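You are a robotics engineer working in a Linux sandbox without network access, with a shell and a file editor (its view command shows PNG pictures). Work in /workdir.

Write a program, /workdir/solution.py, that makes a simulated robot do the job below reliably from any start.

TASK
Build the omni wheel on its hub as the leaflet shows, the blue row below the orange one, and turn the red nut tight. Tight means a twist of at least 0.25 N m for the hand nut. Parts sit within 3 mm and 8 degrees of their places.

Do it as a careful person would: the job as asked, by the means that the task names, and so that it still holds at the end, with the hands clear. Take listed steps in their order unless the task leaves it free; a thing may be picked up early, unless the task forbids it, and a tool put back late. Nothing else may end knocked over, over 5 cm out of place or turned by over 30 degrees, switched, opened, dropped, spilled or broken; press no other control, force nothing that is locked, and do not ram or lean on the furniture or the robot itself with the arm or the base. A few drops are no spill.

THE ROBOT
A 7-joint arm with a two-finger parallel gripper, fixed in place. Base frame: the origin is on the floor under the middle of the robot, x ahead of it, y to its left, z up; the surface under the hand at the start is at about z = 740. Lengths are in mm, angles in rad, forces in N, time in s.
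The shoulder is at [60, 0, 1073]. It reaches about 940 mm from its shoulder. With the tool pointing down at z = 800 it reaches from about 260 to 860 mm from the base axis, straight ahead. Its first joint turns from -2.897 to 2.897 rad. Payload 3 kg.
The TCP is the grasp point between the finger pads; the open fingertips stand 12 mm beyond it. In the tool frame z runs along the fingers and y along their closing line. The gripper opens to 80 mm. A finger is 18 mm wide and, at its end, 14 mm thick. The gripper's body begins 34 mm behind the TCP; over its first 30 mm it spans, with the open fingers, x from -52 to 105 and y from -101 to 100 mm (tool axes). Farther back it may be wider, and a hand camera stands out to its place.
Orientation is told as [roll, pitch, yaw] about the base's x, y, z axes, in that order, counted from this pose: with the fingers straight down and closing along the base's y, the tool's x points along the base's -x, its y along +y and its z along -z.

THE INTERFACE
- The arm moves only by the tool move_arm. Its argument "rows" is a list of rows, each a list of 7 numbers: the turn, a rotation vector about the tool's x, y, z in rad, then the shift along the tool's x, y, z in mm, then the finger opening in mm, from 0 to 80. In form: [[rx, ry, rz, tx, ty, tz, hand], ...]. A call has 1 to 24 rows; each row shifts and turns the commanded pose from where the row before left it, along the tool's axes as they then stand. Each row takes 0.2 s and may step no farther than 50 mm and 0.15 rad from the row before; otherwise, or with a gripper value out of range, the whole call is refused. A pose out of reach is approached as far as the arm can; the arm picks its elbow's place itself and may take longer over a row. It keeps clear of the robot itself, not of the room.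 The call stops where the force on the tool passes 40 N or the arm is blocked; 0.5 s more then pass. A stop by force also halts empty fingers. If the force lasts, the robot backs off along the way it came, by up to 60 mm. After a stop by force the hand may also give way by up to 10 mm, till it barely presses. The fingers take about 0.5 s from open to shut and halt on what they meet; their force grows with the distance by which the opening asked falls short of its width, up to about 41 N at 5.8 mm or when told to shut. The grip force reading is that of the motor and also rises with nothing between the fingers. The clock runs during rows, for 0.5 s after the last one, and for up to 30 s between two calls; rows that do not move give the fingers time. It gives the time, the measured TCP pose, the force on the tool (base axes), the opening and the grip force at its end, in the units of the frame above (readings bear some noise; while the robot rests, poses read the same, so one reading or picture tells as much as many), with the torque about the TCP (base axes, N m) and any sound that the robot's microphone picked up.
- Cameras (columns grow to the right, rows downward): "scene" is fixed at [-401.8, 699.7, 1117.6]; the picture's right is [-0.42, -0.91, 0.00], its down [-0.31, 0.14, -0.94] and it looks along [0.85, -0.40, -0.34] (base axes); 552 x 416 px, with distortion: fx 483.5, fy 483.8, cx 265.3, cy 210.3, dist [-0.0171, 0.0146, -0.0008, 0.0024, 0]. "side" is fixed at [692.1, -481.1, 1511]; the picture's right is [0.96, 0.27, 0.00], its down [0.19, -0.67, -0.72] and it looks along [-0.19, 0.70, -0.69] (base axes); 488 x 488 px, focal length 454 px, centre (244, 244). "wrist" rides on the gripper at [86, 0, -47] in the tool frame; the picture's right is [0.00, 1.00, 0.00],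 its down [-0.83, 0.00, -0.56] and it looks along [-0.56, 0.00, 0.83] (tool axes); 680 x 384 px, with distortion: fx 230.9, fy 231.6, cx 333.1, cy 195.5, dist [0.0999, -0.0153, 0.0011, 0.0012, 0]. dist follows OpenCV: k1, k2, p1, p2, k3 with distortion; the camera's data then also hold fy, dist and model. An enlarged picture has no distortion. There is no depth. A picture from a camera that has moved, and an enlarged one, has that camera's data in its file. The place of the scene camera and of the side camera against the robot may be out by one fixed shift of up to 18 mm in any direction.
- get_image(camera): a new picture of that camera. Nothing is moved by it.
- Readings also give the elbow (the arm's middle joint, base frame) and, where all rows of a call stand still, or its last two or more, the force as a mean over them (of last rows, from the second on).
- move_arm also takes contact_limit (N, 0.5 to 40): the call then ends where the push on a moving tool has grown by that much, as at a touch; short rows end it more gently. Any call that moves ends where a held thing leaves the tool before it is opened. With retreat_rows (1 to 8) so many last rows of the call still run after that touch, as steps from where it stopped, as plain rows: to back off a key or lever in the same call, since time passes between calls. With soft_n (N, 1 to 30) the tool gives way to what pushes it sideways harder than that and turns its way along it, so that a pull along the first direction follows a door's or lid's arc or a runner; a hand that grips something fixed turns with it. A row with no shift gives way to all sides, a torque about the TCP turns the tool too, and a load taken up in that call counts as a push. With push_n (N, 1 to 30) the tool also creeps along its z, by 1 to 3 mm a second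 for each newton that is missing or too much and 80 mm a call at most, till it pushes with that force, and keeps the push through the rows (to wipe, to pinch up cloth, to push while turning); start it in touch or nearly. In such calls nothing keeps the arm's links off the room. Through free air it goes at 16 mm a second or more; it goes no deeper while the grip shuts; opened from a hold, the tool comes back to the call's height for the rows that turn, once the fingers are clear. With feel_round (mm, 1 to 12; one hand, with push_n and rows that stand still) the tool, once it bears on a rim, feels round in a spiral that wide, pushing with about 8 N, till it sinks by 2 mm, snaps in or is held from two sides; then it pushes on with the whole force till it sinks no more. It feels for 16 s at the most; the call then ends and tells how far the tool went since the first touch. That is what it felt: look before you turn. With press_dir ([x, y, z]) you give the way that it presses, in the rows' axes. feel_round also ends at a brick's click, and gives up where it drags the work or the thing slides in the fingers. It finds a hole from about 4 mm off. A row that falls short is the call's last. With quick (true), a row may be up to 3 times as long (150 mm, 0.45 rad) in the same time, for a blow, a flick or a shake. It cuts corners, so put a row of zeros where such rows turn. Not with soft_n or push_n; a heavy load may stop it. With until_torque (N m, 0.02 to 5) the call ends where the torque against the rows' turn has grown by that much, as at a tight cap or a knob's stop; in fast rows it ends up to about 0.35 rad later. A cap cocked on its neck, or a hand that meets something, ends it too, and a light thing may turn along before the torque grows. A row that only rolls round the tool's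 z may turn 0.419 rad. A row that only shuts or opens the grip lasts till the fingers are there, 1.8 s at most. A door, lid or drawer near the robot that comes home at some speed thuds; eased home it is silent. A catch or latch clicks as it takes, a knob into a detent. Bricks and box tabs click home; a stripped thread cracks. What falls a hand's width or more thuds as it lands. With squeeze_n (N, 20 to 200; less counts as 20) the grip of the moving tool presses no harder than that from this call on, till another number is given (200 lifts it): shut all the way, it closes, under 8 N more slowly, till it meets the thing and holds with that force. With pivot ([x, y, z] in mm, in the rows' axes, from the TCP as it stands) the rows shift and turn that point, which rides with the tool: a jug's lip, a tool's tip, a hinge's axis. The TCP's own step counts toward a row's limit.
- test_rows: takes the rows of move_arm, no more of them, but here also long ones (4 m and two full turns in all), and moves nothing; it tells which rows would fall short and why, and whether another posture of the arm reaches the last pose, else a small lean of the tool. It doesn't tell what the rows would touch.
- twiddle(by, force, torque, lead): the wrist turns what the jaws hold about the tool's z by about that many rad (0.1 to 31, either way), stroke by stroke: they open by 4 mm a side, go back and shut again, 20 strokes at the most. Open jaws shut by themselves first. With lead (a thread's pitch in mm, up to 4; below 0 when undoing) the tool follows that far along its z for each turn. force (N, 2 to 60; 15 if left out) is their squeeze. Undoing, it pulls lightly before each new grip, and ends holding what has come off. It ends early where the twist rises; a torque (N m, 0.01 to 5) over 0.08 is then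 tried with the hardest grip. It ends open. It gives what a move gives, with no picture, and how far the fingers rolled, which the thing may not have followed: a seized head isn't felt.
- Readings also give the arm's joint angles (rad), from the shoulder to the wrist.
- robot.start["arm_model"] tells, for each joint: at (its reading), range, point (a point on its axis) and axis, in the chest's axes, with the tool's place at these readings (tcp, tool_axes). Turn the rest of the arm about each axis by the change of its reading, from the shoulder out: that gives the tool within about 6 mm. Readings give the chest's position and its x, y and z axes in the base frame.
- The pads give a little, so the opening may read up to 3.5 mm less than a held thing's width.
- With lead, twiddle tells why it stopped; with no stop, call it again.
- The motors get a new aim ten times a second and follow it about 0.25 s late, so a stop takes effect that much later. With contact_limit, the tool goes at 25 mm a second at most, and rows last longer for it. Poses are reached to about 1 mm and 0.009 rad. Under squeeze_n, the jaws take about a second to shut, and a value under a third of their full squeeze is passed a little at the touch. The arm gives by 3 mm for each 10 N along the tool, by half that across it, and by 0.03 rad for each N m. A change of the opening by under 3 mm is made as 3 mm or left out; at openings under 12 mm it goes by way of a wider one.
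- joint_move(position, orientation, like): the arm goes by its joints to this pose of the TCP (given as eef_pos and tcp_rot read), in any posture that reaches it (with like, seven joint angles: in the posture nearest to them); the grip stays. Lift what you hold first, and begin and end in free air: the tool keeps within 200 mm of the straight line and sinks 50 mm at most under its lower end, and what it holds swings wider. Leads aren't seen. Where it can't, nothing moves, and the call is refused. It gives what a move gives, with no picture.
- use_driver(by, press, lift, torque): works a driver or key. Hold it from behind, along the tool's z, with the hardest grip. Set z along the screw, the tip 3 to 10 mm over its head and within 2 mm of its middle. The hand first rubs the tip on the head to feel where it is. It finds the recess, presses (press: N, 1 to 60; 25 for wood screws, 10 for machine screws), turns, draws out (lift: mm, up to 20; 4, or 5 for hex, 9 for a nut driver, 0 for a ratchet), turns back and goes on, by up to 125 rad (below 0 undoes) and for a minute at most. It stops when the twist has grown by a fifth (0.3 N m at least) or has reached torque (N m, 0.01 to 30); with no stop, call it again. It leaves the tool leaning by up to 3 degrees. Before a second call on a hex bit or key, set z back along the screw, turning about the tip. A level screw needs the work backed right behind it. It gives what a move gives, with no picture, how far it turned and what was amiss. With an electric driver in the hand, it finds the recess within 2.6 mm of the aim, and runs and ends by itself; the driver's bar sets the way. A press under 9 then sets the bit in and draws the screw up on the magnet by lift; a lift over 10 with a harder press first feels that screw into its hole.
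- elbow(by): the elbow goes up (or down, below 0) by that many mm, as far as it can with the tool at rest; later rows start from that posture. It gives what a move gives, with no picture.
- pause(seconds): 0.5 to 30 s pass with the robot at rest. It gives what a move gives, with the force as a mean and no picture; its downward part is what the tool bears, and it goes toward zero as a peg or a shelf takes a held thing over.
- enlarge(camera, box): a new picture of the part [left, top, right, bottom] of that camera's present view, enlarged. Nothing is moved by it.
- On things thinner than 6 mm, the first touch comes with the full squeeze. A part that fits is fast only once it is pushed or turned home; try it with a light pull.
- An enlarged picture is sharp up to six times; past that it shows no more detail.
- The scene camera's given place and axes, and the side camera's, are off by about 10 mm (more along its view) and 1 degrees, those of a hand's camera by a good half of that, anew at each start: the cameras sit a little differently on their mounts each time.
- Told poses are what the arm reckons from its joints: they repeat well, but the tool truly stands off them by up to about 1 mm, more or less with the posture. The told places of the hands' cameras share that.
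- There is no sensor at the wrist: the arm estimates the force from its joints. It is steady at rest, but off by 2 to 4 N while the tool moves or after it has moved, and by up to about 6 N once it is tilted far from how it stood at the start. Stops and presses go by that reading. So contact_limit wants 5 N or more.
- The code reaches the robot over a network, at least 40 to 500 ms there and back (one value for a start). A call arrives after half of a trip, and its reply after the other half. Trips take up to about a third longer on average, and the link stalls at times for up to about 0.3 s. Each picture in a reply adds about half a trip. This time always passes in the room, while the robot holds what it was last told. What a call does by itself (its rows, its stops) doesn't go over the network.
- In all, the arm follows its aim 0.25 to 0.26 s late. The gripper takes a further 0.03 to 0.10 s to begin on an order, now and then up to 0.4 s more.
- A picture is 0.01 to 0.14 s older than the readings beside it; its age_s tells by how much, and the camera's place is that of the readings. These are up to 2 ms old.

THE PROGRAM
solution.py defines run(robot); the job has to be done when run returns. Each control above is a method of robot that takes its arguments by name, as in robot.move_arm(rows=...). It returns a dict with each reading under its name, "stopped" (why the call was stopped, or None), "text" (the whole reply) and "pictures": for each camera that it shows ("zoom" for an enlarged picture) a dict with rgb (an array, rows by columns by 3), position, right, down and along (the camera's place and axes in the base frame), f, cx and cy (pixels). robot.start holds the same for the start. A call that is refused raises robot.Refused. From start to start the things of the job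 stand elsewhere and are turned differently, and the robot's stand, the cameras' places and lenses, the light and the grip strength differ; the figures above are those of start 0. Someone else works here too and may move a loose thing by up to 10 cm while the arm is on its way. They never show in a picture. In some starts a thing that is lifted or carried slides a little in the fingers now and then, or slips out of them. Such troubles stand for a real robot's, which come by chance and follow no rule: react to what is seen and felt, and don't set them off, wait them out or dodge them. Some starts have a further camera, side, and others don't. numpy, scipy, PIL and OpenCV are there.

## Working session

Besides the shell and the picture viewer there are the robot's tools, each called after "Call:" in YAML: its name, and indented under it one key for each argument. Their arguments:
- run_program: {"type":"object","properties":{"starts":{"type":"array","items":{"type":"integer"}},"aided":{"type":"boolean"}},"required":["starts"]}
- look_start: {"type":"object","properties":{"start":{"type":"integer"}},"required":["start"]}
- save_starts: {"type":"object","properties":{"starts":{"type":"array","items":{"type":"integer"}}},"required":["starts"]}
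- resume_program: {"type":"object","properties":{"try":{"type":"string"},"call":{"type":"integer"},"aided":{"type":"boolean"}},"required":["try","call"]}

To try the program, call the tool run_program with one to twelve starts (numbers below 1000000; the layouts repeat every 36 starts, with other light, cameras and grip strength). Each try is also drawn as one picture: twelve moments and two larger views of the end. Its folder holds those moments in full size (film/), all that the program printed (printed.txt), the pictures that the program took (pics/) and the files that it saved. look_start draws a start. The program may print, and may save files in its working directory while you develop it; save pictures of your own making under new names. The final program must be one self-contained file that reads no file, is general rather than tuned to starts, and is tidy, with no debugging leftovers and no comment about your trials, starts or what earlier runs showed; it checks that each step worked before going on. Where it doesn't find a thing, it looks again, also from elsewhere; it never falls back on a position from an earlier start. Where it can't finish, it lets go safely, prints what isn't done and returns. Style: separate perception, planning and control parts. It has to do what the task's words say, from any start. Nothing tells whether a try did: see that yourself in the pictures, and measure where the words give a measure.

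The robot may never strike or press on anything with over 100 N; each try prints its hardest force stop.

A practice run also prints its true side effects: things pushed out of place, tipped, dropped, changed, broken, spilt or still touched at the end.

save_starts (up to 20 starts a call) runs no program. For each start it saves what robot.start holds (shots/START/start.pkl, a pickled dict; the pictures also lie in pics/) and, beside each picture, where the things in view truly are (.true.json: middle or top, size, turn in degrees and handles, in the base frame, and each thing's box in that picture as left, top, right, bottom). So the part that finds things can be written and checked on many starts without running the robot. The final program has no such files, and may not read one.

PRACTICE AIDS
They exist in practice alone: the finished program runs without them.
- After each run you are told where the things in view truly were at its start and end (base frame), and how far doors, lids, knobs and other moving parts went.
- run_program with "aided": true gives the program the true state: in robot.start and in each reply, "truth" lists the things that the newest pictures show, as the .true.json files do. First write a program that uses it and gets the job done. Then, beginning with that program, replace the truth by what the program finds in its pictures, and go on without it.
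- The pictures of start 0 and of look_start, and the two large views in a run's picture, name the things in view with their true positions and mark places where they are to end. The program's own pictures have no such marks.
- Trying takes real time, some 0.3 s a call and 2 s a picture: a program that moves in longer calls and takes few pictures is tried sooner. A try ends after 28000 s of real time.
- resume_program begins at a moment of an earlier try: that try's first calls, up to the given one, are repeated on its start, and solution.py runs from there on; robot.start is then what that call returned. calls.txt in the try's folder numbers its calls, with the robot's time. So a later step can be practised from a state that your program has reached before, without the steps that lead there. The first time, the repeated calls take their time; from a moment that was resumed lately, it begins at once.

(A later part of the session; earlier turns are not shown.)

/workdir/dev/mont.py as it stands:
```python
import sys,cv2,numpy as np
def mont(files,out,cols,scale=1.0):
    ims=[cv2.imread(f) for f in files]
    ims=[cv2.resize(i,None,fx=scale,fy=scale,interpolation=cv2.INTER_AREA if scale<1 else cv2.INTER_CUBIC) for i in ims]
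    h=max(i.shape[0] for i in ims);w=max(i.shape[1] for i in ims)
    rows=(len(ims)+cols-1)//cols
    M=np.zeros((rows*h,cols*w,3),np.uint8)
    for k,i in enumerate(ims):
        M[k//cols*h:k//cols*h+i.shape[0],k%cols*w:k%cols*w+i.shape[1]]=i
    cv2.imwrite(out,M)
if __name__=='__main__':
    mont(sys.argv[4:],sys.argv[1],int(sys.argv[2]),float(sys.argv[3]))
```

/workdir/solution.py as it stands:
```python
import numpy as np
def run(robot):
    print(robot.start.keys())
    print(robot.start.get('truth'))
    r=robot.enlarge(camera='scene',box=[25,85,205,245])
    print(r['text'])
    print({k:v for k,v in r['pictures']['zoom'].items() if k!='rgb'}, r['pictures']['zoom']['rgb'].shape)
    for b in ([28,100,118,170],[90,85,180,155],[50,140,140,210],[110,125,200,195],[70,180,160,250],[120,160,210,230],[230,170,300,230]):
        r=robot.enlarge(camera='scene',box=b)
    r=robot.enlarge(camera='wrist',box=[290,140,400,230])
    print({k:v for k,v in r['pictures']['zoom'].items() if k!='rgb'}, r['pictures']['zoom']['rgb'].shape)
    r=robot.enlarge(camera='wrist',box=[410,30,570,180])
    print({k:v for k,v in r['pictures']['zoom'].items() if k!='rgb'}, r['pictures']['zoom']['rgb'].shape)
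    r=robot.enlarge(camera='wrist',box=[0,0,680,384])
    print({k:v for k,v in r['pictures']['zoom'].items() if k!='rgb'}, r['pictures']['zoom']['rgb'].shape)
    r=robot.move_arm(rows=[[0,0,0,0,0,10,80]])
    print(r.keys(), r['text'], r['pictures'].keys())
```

View /workdir/dev/m.png

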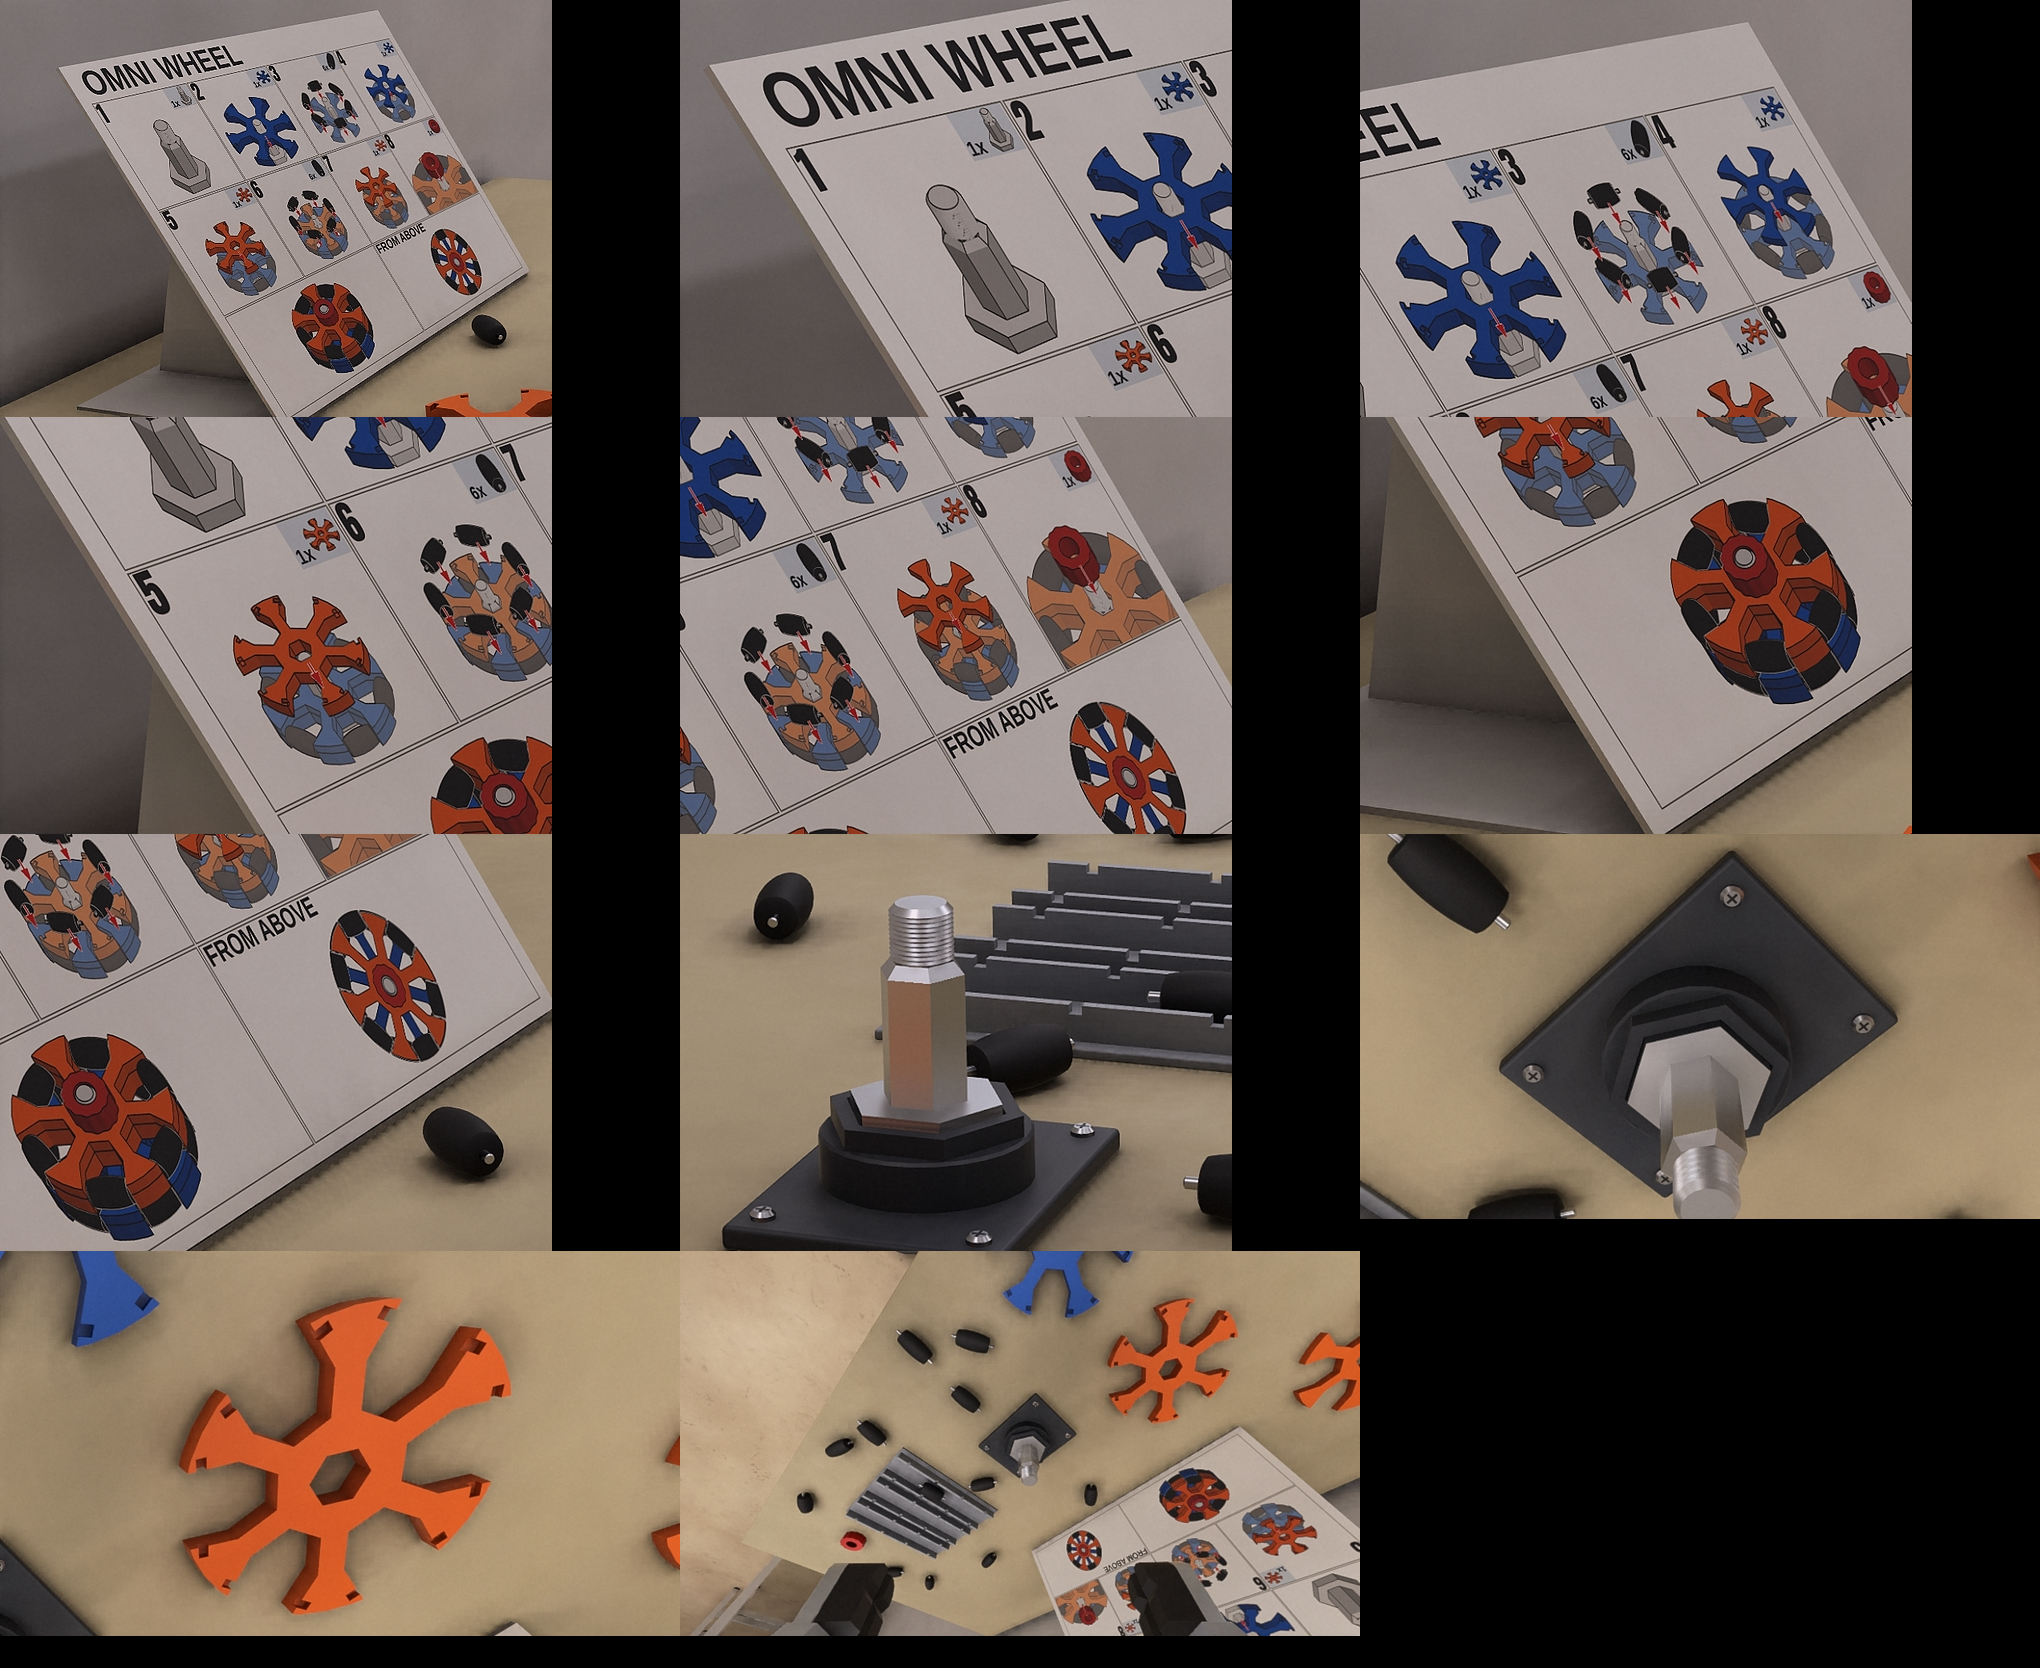

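```bash
cd /workdir; python3 - <<'E'
import json,pickle,numpy as np
for s in range(36):
    d=pickle.load(open(f'shots/{s}/start.pkl','rb'))
    f=[c for c in d['pictures']]
    T=json.load(open(f'shots/{s}/pics/000_wrist.true.json'))['things']
    R=np.array([t['centre'] for t in T if t['name']=='wheel roller'])
    P=[t for t in T if t['name']!='wheel roller']
    sh=np.array(d['arm_model']['point'][0])
    rr=np.hypot(R[:,0]-sh[0],R[:,1]-sh[1])
    D=np.linalg.norm(R[:,None,:2]-R[None,:,:2],axis=2)+np.eye(len(R))*1e3
    w=d['pictures']['wrist']
    e=np.array(d['eef_pos'])
    print(s,len(f),len(R),'r %.0f-%.0f'%(rr.min(),rr.max()),'dmin %.0f'%D.min(),'z',sorted(set((t['centre'][2],t['tilt']) for t in T if t['name']=='wheel roller')),'pl',[int(np.hypot(t['centre'][0]-60,t['centre'][1])) for t in P],np.round(w['position']-e),np.round(w['along'],2), min(t['foot_top_z'][0] for t in P))
E
```

```text
0 3 12 r 357-843 dmin 62 z [(751.0, 0), (755.0, 0)] pl [393, 571, 588, 792] [-86.   0.  48.] [ 0.56  0.   -0.83] 740.0
1 3 12 r 366-776 dmin 64 z [(751.0, 0)] pl [416, 618, 616, 798] [-86.  -0.  48.] [ 0.56 -0.   -0.83] 740.0
2 3 12 r 404-794 dmin 62 z [(751.0, 0), (751.0, 7), (753.0, 16), (755.0, 3)] pl [493, 678, 682, 831] [-86.  -0.  48.] [ 0.56  0.   -0.83] 740.0
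3 3 12 r 467-872 dmin 69 z [(751.0, 0)] pl [456, 539, 652, 821] [-82.  -0.  43.] [ 0.56  0.   -0.83] 740.0
4 3 12 r 337-790 dmin 78 z [(751.0, 0), (751.0, 60)] pl [436, 638, 629, 816] [-86.   0.  48.] [ 0.56 -0.   -0.83] 740.0
5 3 12 r 298-663 dmin 67 z [(751.0, 0), (751.0, 8)] pl [358, 469, 551, 659] [-86.   0.  48.] [ 0.56  0.   -0.83] 740.0
6 3 12 r 426-830 dmin 67 z [(751.0, 0)] pl [566, 686, 755, 858] [-86.   0.  48.] [ 0.56 -0.   -0.83] 740.0
7 3 12 r 456-771 dmin 68 z [(751.0, 0), (755.0, 0)] pl [509, 718, 713, 848] [-89.  -0.  46.] [ 0.56  0.   -0.83] 740.0
8 3 12 r 437-805 dmin 70 z [(751.0, 0), (751.0, 90)] pl [484, 602, 684, 806] [-86.   0.  48.] [ 0.56  0.   -0.83] 740.0
9 3 12 r 358-819 dmin 77 z [(751.0, 0), (755.0, 0)] pl [407, 515, 594, 716] [-86.  -0.  48.] [ 0.56 -0.   -0.83] 740.0
10 3 12 r 389-839 dmin 79 z [(751.0, 0), (755.0, 0)] pl [385, 595, 599, 802] [-86.   0.  48.] [ 0.56  0.   -0.83] 740.0
11 3 12 r 446-888 dmin 73 z [(751.0, 0), (751.0, 5), (752.0, 21), (755.0, 3)] pl [444, 607, 677, 792] [-86.   0.  48.] [ 0.56  0.   -0.83] 740.0
12 3 12 r 397-825 dmin 69 z [(751.0, 0), (755.0, 0)] pl [492, 654, 665, 831] [-86.   0.  48.] [ 0.56  0.   -0.83] 740.0
13 3 12 r 375-747 dmin 63 z [(751.0, 0), (755.0, 0)] pl [446, 664, 640, 775] [-86.   0.  48.] [ 0.56 -0.   -0.83] 740.0
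14 3 12 r 325-751 dmin 53 z [(751.0, 0)] pl [461, 589, 623, 749] [-86.  -0.  48.] [ 0.56  0.   -0.83] 740.0
15 3 12 r 411-805 dmin 67 z [(751.0, 0), (755.0, 3)] pl [385, 527, 622, 822] [-86.  -0.  48.] [ 0.56 -0.   -0.83] 740.0
16 3 12 r 227-729 dmin 72 z [(751.0, 0)] pl [310, 483, 515, 601] [-86.   0.  48.] [ 0.56 -0.   -0.83] 740.0
17 3 12 r 356-782 dmin 75 z [(751.0, 0), (755.0, 0)] pl [449, 643, 636, 802] [-86.  -0.  48.] [ 0.56  0.   -0.83] 740.0
18 3 12 r 335-817 dmin 65 z [(751.0, 0)] pl [324, 447, 552, 764] [-86.  -0.  48.] [ 0.56 -0.   -0.83] 740.0
19 3 12 r 349-745 dmin 47 z [(751.0, 0)] pl [380, 521, 551, 739] [-86.   0.  48.] [ 0.56 -0.   -0.83] 740.0
20 3 12 r 305-650 dmin 61 z [(751.0, 0)] pl [423, 622, 607, 739] [-86.   0.  48.] [ 0.56  0.   -0.83] 740.0
21 3 12 r 394-778 dmin 67 z [(751.0, 0)] pl [461, 718, 678, 834] [-86.   0.  48.] [ 0.56  0.   -0.83] 740.0
22 3 12 r 352-739 dmin 61 z [(751.0, 0)] pl [481, 657, 658, 755] [-86.   0.  48.] [ 0.56 -0.   -0.83] 740.0
23 3 12 r 335-743 dmin 42 z [(751.0, 0)] pl [403, 586, 570, 712] [-86.  -0.  48.] [ 0.56 -0.   -0.83] 740.0
24 3 12 r 319-705 dmin 58 z [(751.0, 0), (752.0, 14)] pl [457, 596, 628, 747] [-86.   0.  48.] [ 0.56  0.   -0.83] 740.0
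25 3 12 r 449-856 dmin 70 z [(751.0, 0), (751.0, 7), (755.0, 3), (759.0, 0)] pl [487, 627, 688, 831] [-86.  -0.  48.] [ 0.56 -0.   -0.83] 740.0
26 3 12 r 310-677 dmin 57 z [(751.0, 0), (751.0, 8), (755.0, 0)] pl [386, 567, 582, 762] [-86.  -0.  48.] [ 0.56  0.   -0.83] 740.0
27 3 12 r 408-871 dmin 76 z [(751.0, 0)] pl [535, 629, 701, 846] [-86.  -0.  48.] [ 0.56 -0.   -0.83] 740.0
28 3 12 r 278-714 dmin 61 z [(751.0, 0), (754.0, 19), (759.0, 0)] pl [431, 588, 676, 794] [-86.   0.  48.] [ 0.56  0.   -0.83] 740.0
29 3 12 r 458-851 dmin 77 z [(751.0, 0), (755.0, 0)] pl [429, 601, 638, 827] [-86.   0.  48.] [ 0.56  0.   -0.83] 740.0
30 3 12 r 244-651 dmin 86 z [(751.0, 0), (759.0, 0)] pl [313, 488, 531, 617] [-86.  -0.  48.] [ 0.56 -0.   -0.83] 740.0
31 3 12 r 345-713 dmin 63 z [(751.0, 0), (751.0, 90), (755.0, 3)] pl [473, 577, 644, 762] [-86.   0.  48.] [ 0.56  0.   -0.83] 740.0
32 3 12 r 395-815 dmin 66 z [(751.0, 0)] pl [431, 528, 607, 823] [-86.  -0.  48.] [ 0.56  0.   -0.83] 740.0
33 3 12 r 348-780 dmin 57 z [(751.0, 0)] pl [402, 553, 631, 792] [-92.   0.  44.] [ 0.56  0.   -0.83] 740.0
34 3 12 r 290-673 dmin 54 z [(751.0, 0), (751.0, 30), (755.0, 4)] pl [385, 656, 562, 805] [-86.   0.  48.] [ 0.56  0.   -0.83] 740.0
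35 3 12 r 331-681 dmin 66 z [(751.0, 0), (751.0, 120)] pl [417, 534, 594, 727] [-86.   0.  48.] [ 0.56  0.   -0.83] 740.0
```

```bash
cd /workdir; cat > dev/xlib.py <<'E'
import numpy as np, pickle
from scipy.spatial.transform import Rotation as Rot
R0=np.diag([-1.,1,-1])
def Rz(a): return Rot.from_euler('z',a).as_matrix()
def Ry(a): return Rot.from_euler('y',a).as_matrix()
def Rx(a): return Rot.from_euler('x',a).as_matrix()
class X:
    def __init__(s,robot):
        s.robot=robot; s.r=robot.start; s.gap=s.r['finger_gap']; s.log=[]
    def pose(s):
        return np.array(s.r['eef_pos'],float), Rot.from_euler('xyz',s.r['tcp_rot']).as_matrix()@R0
    def rows(s,p,R,gap,step=45,astep=0.14):
        p0,Ra=s.pose()
        rv=Rot.from_matrix(Ra.T@R).as_rotvec()
        n=int(max(1,np.ceil(np.linalg.norm(p-p0)/step),np.ceil(np.linalg.norm(rv)/astep)))
        rows=[];Rc=Ra
        for i in range(n):
            rows.append([*map(float,rv/n),*map(float,Rc.T@(p-p0)/n),float(gap)])
            Rc=Rc@Rot.from_rotvec(rv/n).as_matrix()
        return rows
    def go(s,p,R=None,gap=None,step=45,extra=0,**k):
        p=np.array(p,float)
        if R is None: R=s.pose()[1]
        if gap is not None: s.gap=gap
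        rows=s.rows(p,R,s.gap,step)+[[0,0,0,0,0,0,float(s.gap)]]*extra
        for i in range(0,len(rows),24):
            s.r=s.robot.move_arm(rows=rows[i:i+24],**k)
        q,Q=s.pose()
        print('go',np.round(p,1),'err',np.round(q-p,2),np.round(Rot.from_matrix(Q@R.T).as_rotvec(),4),s.r['stopped'],'F',s.r['ft_force'],'gap',s.r['finger_gap'],s.r['grip_force'],'t',s.r['t'])
        return s.r
    def grip(s,g,n=1,**k):
        s.gap=g
        s.r=s.robot.move_arm(rows=[[0,0,0,0,0,0,float(g)]]*n,**k)
        print('grip',g,s.r['eef_pos'],s.r['finger_gap'],s.r['grip_force'],s.r['ft_force'],s.r['stopped'])
    def keep(s,r,tag):
        for c,p in r['pictures'].items():
            s.log.append(dict(tag=tag,cam=c,pic=p,state={k:v for k,v in s.r.items() if k not in('pictures',)}))
    def img(s,cam='wrist',tag=''):
        r=s.robot.get_image(camera=cam); s.keep(r,tag); return r
    def zoom(s,box,cam='wrist',tag=''):
        r=s.robot.enlarge(camera=cam,box=[int(b) for b in box]); s.keep(r,tag); return r
    def zoom_at(s,P,rad,cam='wrist',tag=''):
        c=dict(s.robot.start['pictures'][cam]) if 'pictures' in s.robot.start and cam in s.robot.start['pictures'] else s.cams[cam]
        if cam=='wrist':
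            p,R=s.pose(); C=p+R@np.array([86,0,-47.]); A=np.array([R@[0,1,0],R@[-0.827,0,-0.5626],R@[-0.5626,0,0.827]])
        else:
            C=c['position'];A=np.array([c['right'],c['down'],c['along']])
        q=A@(np.array(P)-C); x=q[:2]/q[2]
        k=c.get('dist',[0,0]); r2=x@x; x=x*(1+k[0]*r2+k[1]*r2*r2)
        u=x*c['f']+[c['cx'],c['cy']]; h=rad*c['f']/q[2]
        H,W=c['rgb'].shape[:2]
        return s.zoom([max(0,u[0]-h),max(0,u[1]-h),min(W,u[0]+h),min(H,u[1]+h)],cam,tag)
    def save(s):
        pickle.dump(s.log,open('log.pkl','wb'))
E
cat > dev/e1.py <<'E'
def run(robot):
    x=X(robot)
    p,R=x.pose()
    for i in range(3): x.grip(80)
    x.go(p+[0,0,-30]); 
    for i in range(3): x.grip(80)
    def look(P,yaw,pitch,dist,rad,tag,roll=0):
        # camera looks at P along its axis
        R=Rz(yaw)@Ry(pitch)@Rx(roll)@R0
        C=np.array(P)-dist*(R@np.array([-0.5626,0,0.827]))
        x.go(C-R@np.array([86,0,-47.]),R,extra=2)
        x.zoom_at(P,rad,tag=tag)
    B=[269,333,750];O=[398,482,750];H=[505,325,790]
    look(O,0.7,0.0,230,85,'O')
    look(O,0.7,0.597,200,85,'O')
    x.zoom([250,100,340,190],tag='Oq');x.zoom([330,100,420,190],tag='Oq')
    look(O,0.0,0.2,200,85,'O')
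    look(O,1.6,0.2,200,85,'O')
    look(O,1.1,0.0,170,85,'O',roll=0.3)
    look(O,0.3,0.0,170,85,'O',roll=-0.3)
    look(B,0.7,0.597,200,85,'B')
    look(B,0.7,0.0,200,85,'B')
    look(B,1.7,0.1,200,85,'B')
    look([181,559,745],1.2,0.597,200,85,'Bc')
    look([384,723,745],1.2,0.0,220,85,'Oc')
    look(H,0.6,0.597,200,75,'H')
    look(H,0.6,0.0,200,75,'H')
    look(H,-0.5,0.0,200,75,'H')
    x.img('wrist','full')
    x.save()
E
cat dev/xlib.py dev/e1.py > solution.py
```

```text
(no output)
```

Call:
run_program:
  starts: [0]

```text
start 0: the program ran to its end; ended at 54 s after 38 calls; force stops 0; side effects: none; picture: runs/004_start0/film.png
truly, at the start (base frame, mm): slotted carrier middle [269.0, 333.0, 747.0], turned 56.0 degrees; wheel roller middle [589.0, 236.0, 751.0], turned 103.0 degrees; wheel roller middle [366.0, 241.0, 751.0], turned -105.0 degrees; wheel roller middle [602.0, 150.0, 755.0], turned -132.0 degrees; wheel roller middle [614.0, 421.0, 751.0], turned -173.0 degrees; wheel roller middle [899.0, 87.0, 751.0], turned -8.0 degrees; wheel roller middle [438.0, 225.0, 751.0], turned -134.0 degrees; plain cover middle [181.0, 559.0, 744.0], turned -69.0 degrees; slotted carrier middle [398.0, 482.0, 747.0], turned -46.0 degrees; wheel roller middle [372.0, 173.0, 751.0], turned -138.0 degrees; wheel roller middle [515.0, 26.0, 751.0], turned -65.0 degrees; wheel roller middle [632.0, -81.0, 751.0], turned 163.0 degrees; wheel roller middle [490.0, 83.0, 751.0], turned 33.0 degrees; wheel roller middle [808.0, 233.0, 751.0], turned 147.0 degrees; wheel roller middle [854.0, 13.0, 751.0], turned -89.0 degrees; plain cover middle [384.0, 723.0, 744.0], turned 144.0 degrees
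truly, at the end (base frame, mm): slotted carrier middle [269.0, 333.0, 747.0], turned 56.0 degrees; wheel roller middle [589.0, 236.0, 751.0], turned 103.0 degrees; wheel roller middle [366.0, 241.0, 751.0], turned -105.0 degrees; wheel roller middle [602.0, 150.0, 755.0], turned -132.0 degrees; wheel roller middle [614.0, 421.0, 751.0], turned -173.0 degrees; wheel roller middle [899.0, 87.0, 751.0], turned -8.0 degrees; wheel roller middle [438.0, 225.0, 751.0], turned -134.0 degrees; plain cover middle [181.0, 559.0, 744.0], turned -69.0 degrees; slotted carrier middle [398.0, 482.0, 747.0], turned -46.0 degrees; wheel roller middle [372.0, 173.0, 751.0], turned -138.0 degrees; wheel roller middle [515.0, 26.0, 751.0], turned -65.0 degrees; wheel roller middle [632.0, -81.0, 751.0], turned 163.0 degrees; wheel roller middle [490.0, 83.0, 751.0], turned 33.0 degrees; wheel roller middle [808.0, 233.0, 751.0], turned 147.0 degrees; wheel roller middle [854.0, 13.0, 751.0], turned -89.0 degrees; plain cover middle [384.0, 723.0, 744.0], turned 144.0 degrees
grip 80 [389.9, 289.1, 1025.2] 80.0 0.1 [0.1, 0.1, -0.1] None
grip 80 [389.9, 289.1, 1025.2] 80.0 0.0 [0.0, 0.1, -0.1] None
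grip 80 [389.9, 289.1, 1025.2] 80.0 0.1 [0.0, 0.1, -0.1] None
go [389.9 289.1 995.2] err [0.5 0.2 0.2] [0. 0. 0.] None F [-1.3, 0.7, 0.1] gap 80.0 0.2 t 4.2
grip 80 [390.3, 289.2, 995.5] 80.0 0.1 [-1.3, 0.6, 0.1] None
grip 80 [390.3, 289.2, 995.5] 80.0 0.0 [-1.3, 0.6, 0.1] None
grip 80 [390.3, 289.2, 995.5] 80.0 0.0 [-1.2, 0.6, 0.1] None
go [364.8 454.  893.2] err [-0.21 -0.04 -0.11] [ 0.     0.    -0.002] None F [-0.5, 0.2, 0.3] gap 80.0 0.0 t 9.8
go [432.1 510.7 862.8] err [ 0.37  0.05 -0.63] [ 0.0019 -0.0036  0.0016] None F [0.0, -0.4, 1.6] gap 80.0 0.1 t 12.6
go [395.5 482.  871.3] err [-0.33 -0.2   0.59] [ 0.     0.006 -0.004] None F [0.0, -0.3, 0.5] gap 80.0 0.0 t 16.7
go [398.1 479.5 871.3] err [ 0.03  0.37 -0.31] [-0.004  -0.0001  0.    ] None F [0.8, 1.0, 0.5] gap 80.0 0.0 t 20.9
go [418.3 460.9 839.4] err [0.32 0.04 0.39] [-0.0031 -0.0018  0.003 ] None F [0.5, 0.6, 0.5] gap 80.0 0.0 t 23.8
go [380.6 505.6 839.4] err [-0.02  0.03  0.49] [ 0.0076 -0.0008  0.002 ] None F [-0.8, -0.1, -0.1] gap 80.0 0.0 t 27.2
go [303.1 361.7 862.8] err [-0.43  0.45 -0.33] [-0.0044 -0.0037  0.0019] None F [0.8, 0.4, 1.7] gap 80.0 0.1 t 30.2
go [248.7 315.9 868.4] err [ 0.38 -0.02  0.1 ] [ 0.0002  0.0028 -0.004 ] None F [0.0, 0.7, -0.3] gap 80.0 0.0 t 33.0
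go [270.9 318.6 870.5] err [-0.08  0.15  0.84] [-0.0006  0.0049 -0.0005] None F [-0.8, -0.3, 0.6] gap 80.0 0.1 t 36.4
go [197.2 600.6 857.8] err [-0.57 -0.09  0.07] [ 0.0028 -0.0038  0.0047] None F [-0.4, -1.2, 0.0] gap 80.0 0.1 t 39.6
go [370.3 687.8 879.9] err [ 0.89 -0.4  -0.04] [-0.003   0.0033  0.001 ] None F [0.0, -0.2, 0.8] gap 80.0 0.1 t 42.4
go [541.8 350.2 902.8] err [-1.53 -1.3  -0.33] [ 0.0011 -0.0017 -0.003 ] None F [-0.8, 1.1, 0.2] gap 80.0 0.0 t 46.0
go [483.1 310.  908.4] err [-0.71  0.47 -0.4 ] [-0.0044 -0.0006 -0.005 ] None F [-0.4, 0.1, 0.4] gap 80.0 0.1 t 48.8
go [481.7 337.7 908.4] err [ 0.17 -0.01  0.8 ] [0.0014 0.0026 0.001 ] None F [-0.3, 0.0, 0.3] gap 80.0 0.0 t 52.3
```

```bash
cd /workdir; ls runs/004_start0 runs/004_start0/pics | tr '\n' ' '; python3 dev/mont.py dev/m.png 3 0.95 $(ls runs/004_start0/pics/*zoom*.png | sed -n '2,4p;9p;10p;12p;14,16p')
```

```text
runs/004_start0: calls.txt film film.png log.pkl pics printed.txt solution.py  runs/004_start0/pics: 000_scene.json 000_scene.png 000_side.json 000_side.png 000_wrist.json 000_wrist.png 010_zoom.json 010_zoom.png 013_zoom.json 013_zoom.png 014_zoom.json 014_zoom.png 015_zoom.json 015_zoom.png 017_zoom.json 017_zoom.png 020_zoom.json 020_zoom.png 022_zoom.json 022_zoom.png 025_zoom.json 025_zoom.png 027_zoom.json 027_zoom.png 030_zoom.json 030_zoom.png 032_zoom.json 032_zoom.png 035_zoom.json 035_zoom.png 037_zoom.json 037_zoom.png 040_zoom.json 040_zoom.png 042_zoom.json 042_zoom.png 045_zoom.json 045_zoom.png 046_wrist.json 046_wrist.png 
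```

View /workdir/dev/m.png

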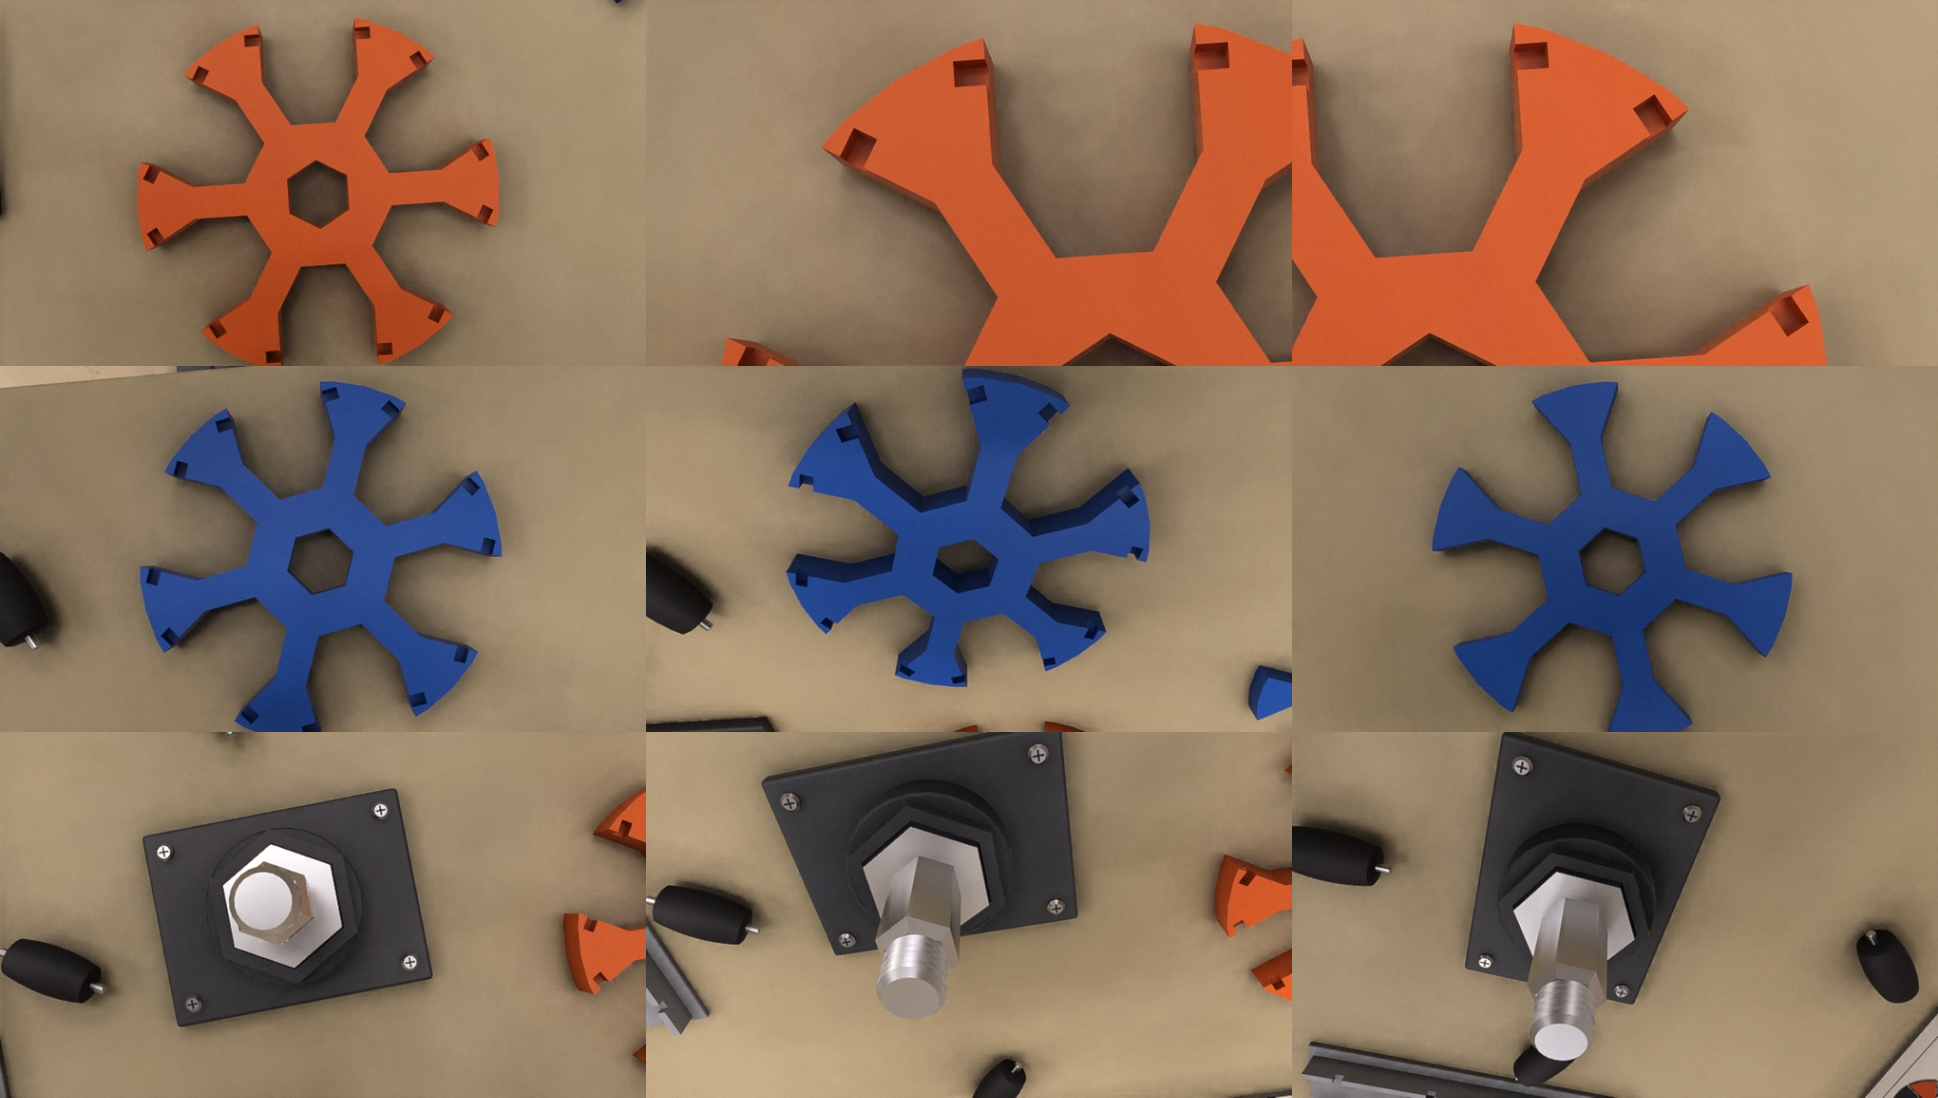

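```bash
cd /workdir; cat > dev/vis0.py <<'E'
import numpy as np, cv2, pickle
from scipy.spatial.transform import Rotation as Rot
from scipy.optimize import least_squares
from scipy.ndimage import map_coordinates, gaussian_filter1d
def Rz(a): return Rot.from_euler('z',a).as_matrix()
def cam(pic,m):
    A=np.array([pic['right'],pic['down'],pic['along']],float)
    U,_,V=np.linalg.svd(A);A=U@V
    C=np.array(pic['position'])+A.T@m[:3]
    return C,Rot.from_rotvec(m[3:6]).as_matrix()@A,pic['f']*(1+(m[6] if len(m)>6 else 0)),np.array([pic['cx'],pic['cy']])
def proj(c,P):
    q=(P-c[0])@c[1].T
    return q[...,:2]/q[...,2:]*c[2]+c[3]
def outline(d):
    a,w,g,R=d[:4]
    # gap centred on +x; spoke on 30 deg
    s=np.array([np.cos(np.pi/6),np.sin(np.pi/6)]);n=np.array([s[1],-s[0]])
    def on(axis,val):
        t=(val-w/2*n[axis])/s[axis]; return t*s+w/2*n
    half=[on(0,a),on(1,g)]
    a0=np.arcsin(g/R)
    arc=[R*np.array([np.cos(t),np.sin(t)]) for t in np.linspace(a0,np.pi/3-a0,5)]
    M=2*np.outer(s,s)-np.eye(2)
    sec=np.array(half+arc+[M@h for h in half[::-1]])
    return np.vstack([sec@Rz(k*np.pi/3)[:2,:2].T for k in range(6)])
def hexagon(af,ph=0):
    t=ph+np.pi/6+np.arange(6)*np.pi/3
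    return af/np.sqrt(3)*np.c_[np.cos(t),np.sin(t)]
def edges(img,u,n,L,sign=-1):
    s=np.arange(-L-2,L+2.01,0.5)
    p=u[:,None]+s[None,:,None]*n[:,None]
    v=map_coordinates(img,[p[...,1],p[...,0]],order=1,mode='nearest')
    g=gaussian_filter1d(v,1.6,axis=1,order=1,mode='nearest')*2
    g=g*sign if sign else np.abs(g)
    k=np.argmax(g[:,4:-4],1)+4;i=np.arange(len(u))
    a,b,c=g[i,k-1],g[i,k],g[i,k+1]
    ok=(b>=a)&(b>=c)&(p[...,0].min(1)>0)&(p[...,1].min(1)>0)&(p[...,0].max(1)<img.shape[1]-1)&(p[...,1].max(1)<img.shape[0]-1)
    off=s[k]+0.5*0.5*(a-c)/np.minimum(a-2*b+c,-1e-9)*ok
    return u+off[:,None]*n,b*ok
E
cat > dev/fit1.py <<'E'
import sys; sys.path.insert(0,'dev')
from vis0 import *
L=[e for e in pickle.load(open('runs/004_start0/log.pkl','rb')) if e['tag'] in('O','Oq','B','Bc','Oc')]
names=['O','B','Bc','Oc']
def unpack(x):
    m=x[:7]; d=x[7:14]; po={n:x[14+3*i:17+3*i] for i,n in enumerate(names)}
    return m,d,po
def model(d,tag):
    th=d[5] if tag in 'OB' else d[6]
    rings=[outline(d),hexagon(d[4],np.pi/6 if tag[0]=='O' else 0)[::-1]]
    P=[];Q=[]
    for r in rings:
        nx=np.roll(r,-1,0)
        for t in (0.2,0.35,0.5,0.65,0.8):
            for z in (0,th):
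                P.append(np.c_[r+(nx-r)*t,np.full(len(r),z)]);Q.append(np.c_[np.c_[(nx-r)[:,1],-(nx-r)[:,0]]/np.linalg.norm(nx-r,axis=1)[:,None],np.zeros(len(r))])
    return np.vstack(P),np.vstack(Q),rings,th
def W(P,po,z): return P@Rz(po[2]).T+[po[0],po[1],z]
x=np.r_[np.zeros(7),29,13,20,75,25,14,9, 398,482,np.radians(-46),269,333,np.radians(56),181,559,np.radians(-69),384,723,np.radians(144),740]
def feat(e):
    i=e['pic']['rgb'].astype(float)+3
    s=i.sum(2)
    return ((i[...,2]-i[...,0])/s if e['tag'][0]=='B' else (i[...,0]-i[...,1])/s)*300
def sil(c,rings,th,po,z,shape):
    S=2;M=np.zeros((shape[0]*S,shape[1]*S),np.uint8)
    pr=lambda r,h:np.round(((proj(c,W(np.c_[r,np.full(len(r),h)],po,z))+.5)*S-.5)*16).astype(np.int32)
    for h in(0,th): 
        m=np.zeros_like(M);cv2.fillPoly(m,[pr(r,h) for r in rings],1,shift=4);M|=m
    for r in rings:
        a,b=pr(r,0),pr(r,th)
        for i in range(len(r)): cv2.fillConvexPoly(M,np.array([a[i-1],a[i],b[i],b[i-1]]),1,shift=4)
    return M
# yaw convention check
for n_i,n in enumerate(names):
    e=[e for e in L if e['tag']==n][0];best=[]
    for da in (0,np.pi/6):
        m,d,po=unpack(x);_,_,rings,th=model(d,n)
        M=sil(cam(e['pic'],m),rings,th,po[n]+[0,0,da],740,(385,680))[::2,::2]
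        best.append(feat(e)[M>0].mean())
    print(n,best); x[16+3*n_i]+=np.argmax(best)*np.pi/6
for it,R in enumerate([25,20,12,8,5,3,3,3]):
    m,d,po=unpack(x);obs=[]
    for e in L:
        t=e['tag'].replace('q','');P,N,rings,th=model(d,t);c=cam(e['pic'],m)
        u=proj(c,W(P,po[t],x[-1]));T=np.c_[-N[:,1],N[:,0],N[:,2]]
        tg=proj(c,W(P+T*.1,po[t],x[-1]))-u;n=np.c_[tg[:,1],-tg[:,0]];n/=np.linalg.norm(n,axis=1)[:,None]
        n*=np.sign(((proj(c,W(P+N*.1,po[t],x[-1]))-u)*n).sum(1))[:,None]
        M=sil(c,rings,th,po[t],x[-1],(385,680))
        o=np.round((u+1.2*n+.5)*2-.5).astype(int);ins=(o[:,0]>0)&(o[:,1]>0)&(o[:,0]<1360)&(o[:,1]<770)
        idx=np.where(ins)[0];idx=idx[M[o[idx,1],o[idx,0]]==0]
        ue,st=edges(feat(e),u[idx],n[idx],R);k=st>6
        obs.append((e,t,idx[k],ue[k],n[idx][k]))
    def res(x,split=False):
        m,d,po=unpack(x);r=[]
        for e,t,idx,ue,n in obs:
            r.append(((proj(cam(e['pic'],m),W(model(d,t)[0][idx],po[t],x[-1]))-ue)*n).sum(1))
        return r if split else np.concatenate(r+[m[:3]/2,m[3:6]*100,m[6:]*float(sys.argv[1])])
    s=least_squares(res,x,loss='soft_l1',f_scale=max(0.5,R/6),x_scale='jac',max_nfev=8);x=s.x
    print(it,np.round(x[:14],4),np.round(x[-1],2),np.median(np.abs(s.fun)))
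print(np.round(x[14:26].reshape(4,3)*[1,1,180/np.pi],2))
for o,r in zip(obs,res(x,True)):
    e,t,idx,ue,n=o
    sh=np.linalg.lstsq(np.c_[n,np.ones(len(n))][abs(r)<4],r[abs(r)<4],rcond=None)[0]
    print(e['tag'],len(r),np.round(np.median(abs(r)),2),'shift px',np.round(sh,2),'f',e['pic']['f'])
np.save('dev/x004.npy',x)
E
python3 dev/fit1.py 10000; python3 dev/fit1.py 1 | tail -20
```

```text
O [np.float64(54.68387142230011), np.float64(98.63477276587014)]
B [np.float64(84.23244600911626), np.float64(6.891868893128935)]
Bc [np.float64(86.11835649292804), np.float64(7.84023996241647)]
Oc [np.float64(48.58990040148418), np.float64(94.2662519622194)]
0 [ 6.71900e-01 -1.93510e+00  5.76990e+00 -9.50000e-03 -3.40000e-03
 -2.50000e-03  1.30000e-03  3.04876e+01  1.42964e+01  2.08305e+01
  7.73357e+01  2.49045e+01  1.38597e+01  1.25418e+01] 742.01 1.3843881241062723
1 [ 7.99300e-01 -2.45380e+00  7.39270e+00 -1.16000e-02 -3.80000e-03
 -5.00000e-04 -2.40000e-03  3.06872e+01  1.41771e+01  2.10379e+01
  7.76606e+01  2.54685e+01  1.36311e+01  8.35990e+00] 740.99 0.7014814481187792
2 [ 8.71200e-01 -3.07340e+00  9.73480e+00 -9.70000e-03 -4.20000e-03
  3.90000e-03  9.00000e-04  3.02452e+01  1.39492e+01  2.07424e+01
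  7.67559e+01  2.51970e+01  1.36514e+01  8.08910e+00] 740.72 0.5718387745060646
3 [ 8.70900e-01 -3.16800e+00  1.06065e+01 -9.40000e-03 -4.20000e-03
  4.20000e-03 -0.00000e+00  3.01303e+01  1.38886e+01  2.06643e+01
  7.65855e+01  2.51499e+01  1.36721e+01  7.93880e+00] 740.7 0.5079334457556469
4 [ 8.14000e-01 -3.30070e+00  1.56665e+01 -8.70000e-03 -4.40000e-03
  4.80000e-03 -0.00000e+00  2.93129e+01  1.34952e+01  2.00786e+01
  7.46063e+01  2.45165e+01  1.34000e+01  7.76300e+00] 740.87 0.4211403723181474
5 [ 8.56300e-01 -3.16010e+00  1.58647e+01 -9.50000e-03 -4.20000e-03
  4.00000e-03 -0.00000e+00  2.92733e+01  1.34799e+01  2.00020e+01
  7.45379e+01  2.44400e+01  1.34235e+01  7.70570e+00] 740.88 0.37798553899658127
6 [ 8.47900e-01 -3.16070e+00  1.58859e+01 -9.50000e-03 -4.20000e-03
  4.00000e-03 -0.00000e+00  2.92714e+01  1.34774e+01  1.99978e+01
  7.45324e+01  2.44184e+01  1.34174e+01  7.69850e+00] 740.88 0.3777856428185995
7 [ 8.44400e-01 -3.16200e+00  1.58845e+01 -9.50000e-03 -4.20000e-03
  4.00000e-03 -0.00000e+00  2.92721e+01  1.34769e+01  1.99974e+01
  7.45335e+01  2.44158e+01  1.34166e+01  7.69670e+00] 740.88 0.37773988905484956
[[398.21 481.66 -15.43]
 [268.86 333.02  56.45]
 [181.26 559.43 -68.35]
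 [384.11 723.64 174.38]]
O 277 0.25 shift px [-0.05 -0.18  0.  ] f 528.0
O 304 0.59 shift px [ 0.16  0.27 -0.22] f 460.2
Oq 89 0.3 shift px [0.12 0.52 0.05] f 1005.6
Oq 86 0.3 shift px [-0.17  0.49  0.07] f 1004.8
O 309 0.37 shift px [-0.29 -0.32 -0.2 ] f 462.3
O 306 0.34 shift px [-0.14 -0.06 -0.13] f 462.4
O 261 0.43 shift px [ 0.33  0.21 -0.  ] f 396.4
O 255 0.31 shift px [-0.44 -0.16 -0.16] f 396.4
B 290 0.68 shift px [ 0.73 -0.07  0.47] f 462.4
B 276 0.41 shift px [-0.35  0.36  0.23] f 462.4
B 280 0.37 shift px [-0.07 -0.38  0.41] f 464.7
Bc 330 0.43 shift px [0.06 0.1  0.48] f 462.4
Oc 310 0.23 shift px [ 0.03 -0.05 -0.14] f 507.7
7 [ 8.39700e-01 -3.09190e+00  1.56991e+01 -9.90000e-03 -4.30000e-03
  3.90000e-03 -5.60000e-03  2.94374e+01  1.35388e+01  2.01401e+01
  7.49635e+01  2.46078e+01  1.36080e+01  7.86720e+00] 740.84 0.37818623777789134
[[398.21 481.66 -15.44]
 [268.87 333.02  56.45]
 [181.28 559.44 -68.34]
 [384.12 723.65 174.38]]
O 277 0.27 shift px [-0.04 -0.14  0.01] f 528.0
O 305 0.59 shift px [ 0.16  0.25 -0.26] f 460.2
Oq 90 0.32 shift px [0.18 0.57 0.06] f 1005.6
Oq 86 0.3 shift px [-0.17  0.46  0.04] f 1004.8
O 307 0.38 shift px [-0.28 -0.35 -0.2 ] f 462.3
O 306 0.33 shift px [-0.14 -0.08 -0.13] f 462.4
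O 260 0.46 shift px [0.34 0.19 0.01] f 396.4
O 256 0.3 shift px [-0.43 -0.13 -0.14] f 396.4
B 291 0.67 shift px [ 0.73 -0.09  0.45] f 462.4
B 276 0.41 shift px [-0.35  0.37  0.24] f 462.4
B 278 0.38 shift px [-0.05 -0.37  0.43] f 464.7
Bc 330 0.4 shift px [0.06 0.08 0.45] f 462.4
Oc 309 0.24 shift px [ 0.03 -0.06 -0.12] f 507.7
```

```bash
cd /workdir; cat > dev/rect.py <<'E'
import sys; sys.path.insert(0,'dev')
from vis0 import *
def rectify(pic,m,O,ex,ey,nx,ny,res):
    c=cam(pic,m)
    gx,gy=np.meshgrid(np.arange(*nx,res),np.arange(ny[1],ny[0],-res))
    P=np.array(O)+gx[...,None]*np.array(ex)+gy[...,None]*np.array(ey)
    u=proj(c,P).astype(np.float32)
    im=cv2.remap(pic['rgb'][...,::-1].copy(),u[...,0],u[...,1],cv2.INTER_CUBIC)
    for v in np.arange(np.ceil(nx[0]/5)*5,nx[1],5):
        k=int(round((v-nx[0])/res)); cv2.line(im,(k,0),(k,8),(0,255,0),1)
        if v%10==0: cv2.putText(im,str(int(v)),(k-8,22),0,0.4,(0,255,0))
    for v in np.arange(np.ceil(ny[0]/5)*5,ny[1],5):
        k=int(round((ny[1]-v)/res)); cv2.line(im,(0,k),(8,k),(0,255,0),1)
        if v%10==0: cv2.putText(im,str(int(v)),(10,k+4),0,0.4,(0,255,0))
    return im
E
cat > dev/e2.py <<'E'
def run(robot):
    x=X(robot)
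    def look(P,yaw,pitch,dist,rad,tag,roll=0):
        R=Rz(yaw)@Ry(pitch)@Rx(roll)@R0
        C=np.array(P)-dist*(R@np.array([-0.5626,0,0.827]))
        x.go(C-R@np.array([86,0,-47.]),R,extra=2)
        x.zoom_at(P,rad,tag=tag)
    H=[503,327,795]
    x.zoom_at([390,289,1080],130,'scene','grip')
    x.zoom_at([390,289,1080],130,'side','grip')
    x.zoom_at([390,289,1035],50,'side','grip')
    x.zoom_at([390,289,1035],50,'scene','grip')
    look(H,0.6,0.597,220,50,'H')
    look(H,0.6,0.0,220,50,'H')
    look(H,0.0,0.0,220,50,'H')
    look(H,-0.7,0.0,220,50,'H')
    look(H,1.6,0.0,220,50,'H')
    look(H,0.6,-0.5,260,50,'H')
    look(H,0.0,-0.5,260,50,'H')
    look(H,1.2,-0.5,260,50,'H')
    x.go([400,250,1000],R0)
    Q=[438,225,751]
    look(Q,np.radians(46),0.597,190,30,'R')
    look(Q,np.radians(46),0.0,180,30,'R')
    look(Q,np.radians(-44),0.0,180,30,'R')
    Q=[680,100,751]
    look(Q,0.0,0.597,260,110,'K')
    look(Q,0.0,0.0,260,110,'K')
    x.img('wrist','full')
    Q=[735,-40,751]
    look(Q,0.0,0.3,220,50,'N')
    look(Q,-0.8,0.0,220,50,'N')
    x.go([450,100,1000],Rz(0.5)@R0)
    x.zoom_at([450,100,1060],130,'scene','grip')
    x.zoom_at([450,100,1060],130,'side','grip')
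    x.grip(20,4)
    x.img('wrist','full')
    x.zoom_at([450,100,1010],50,'side','grip')
    x.zoom_at([450,100,1010],50,'scene','grip')
    x.save()
E
cat dev/xlib.py dev/e2.py > solution.py
python3 - <<'E'
import sys; sys.path.insert(0,'dev')
from rect import *
x=np.load('dev/x004.npy')
L=[e for e in pickle.load(open('runs/004_start0/log.pkl','rb')) if e['tag']=='Oq']
po=x[14:17];a=po[2]+np.radians(240)
ims=[rectify(e['pic'],x[:7],[po[0],po[1],x[-1]+13.6],Rz(a)[:,1],-Rz(a)[:,0],(-45,45),(-80,-20),0.1) for e in L]
cv2.imwrite('dev/m.png',np.hstack(ims))
E
```

```text
(no output)
```

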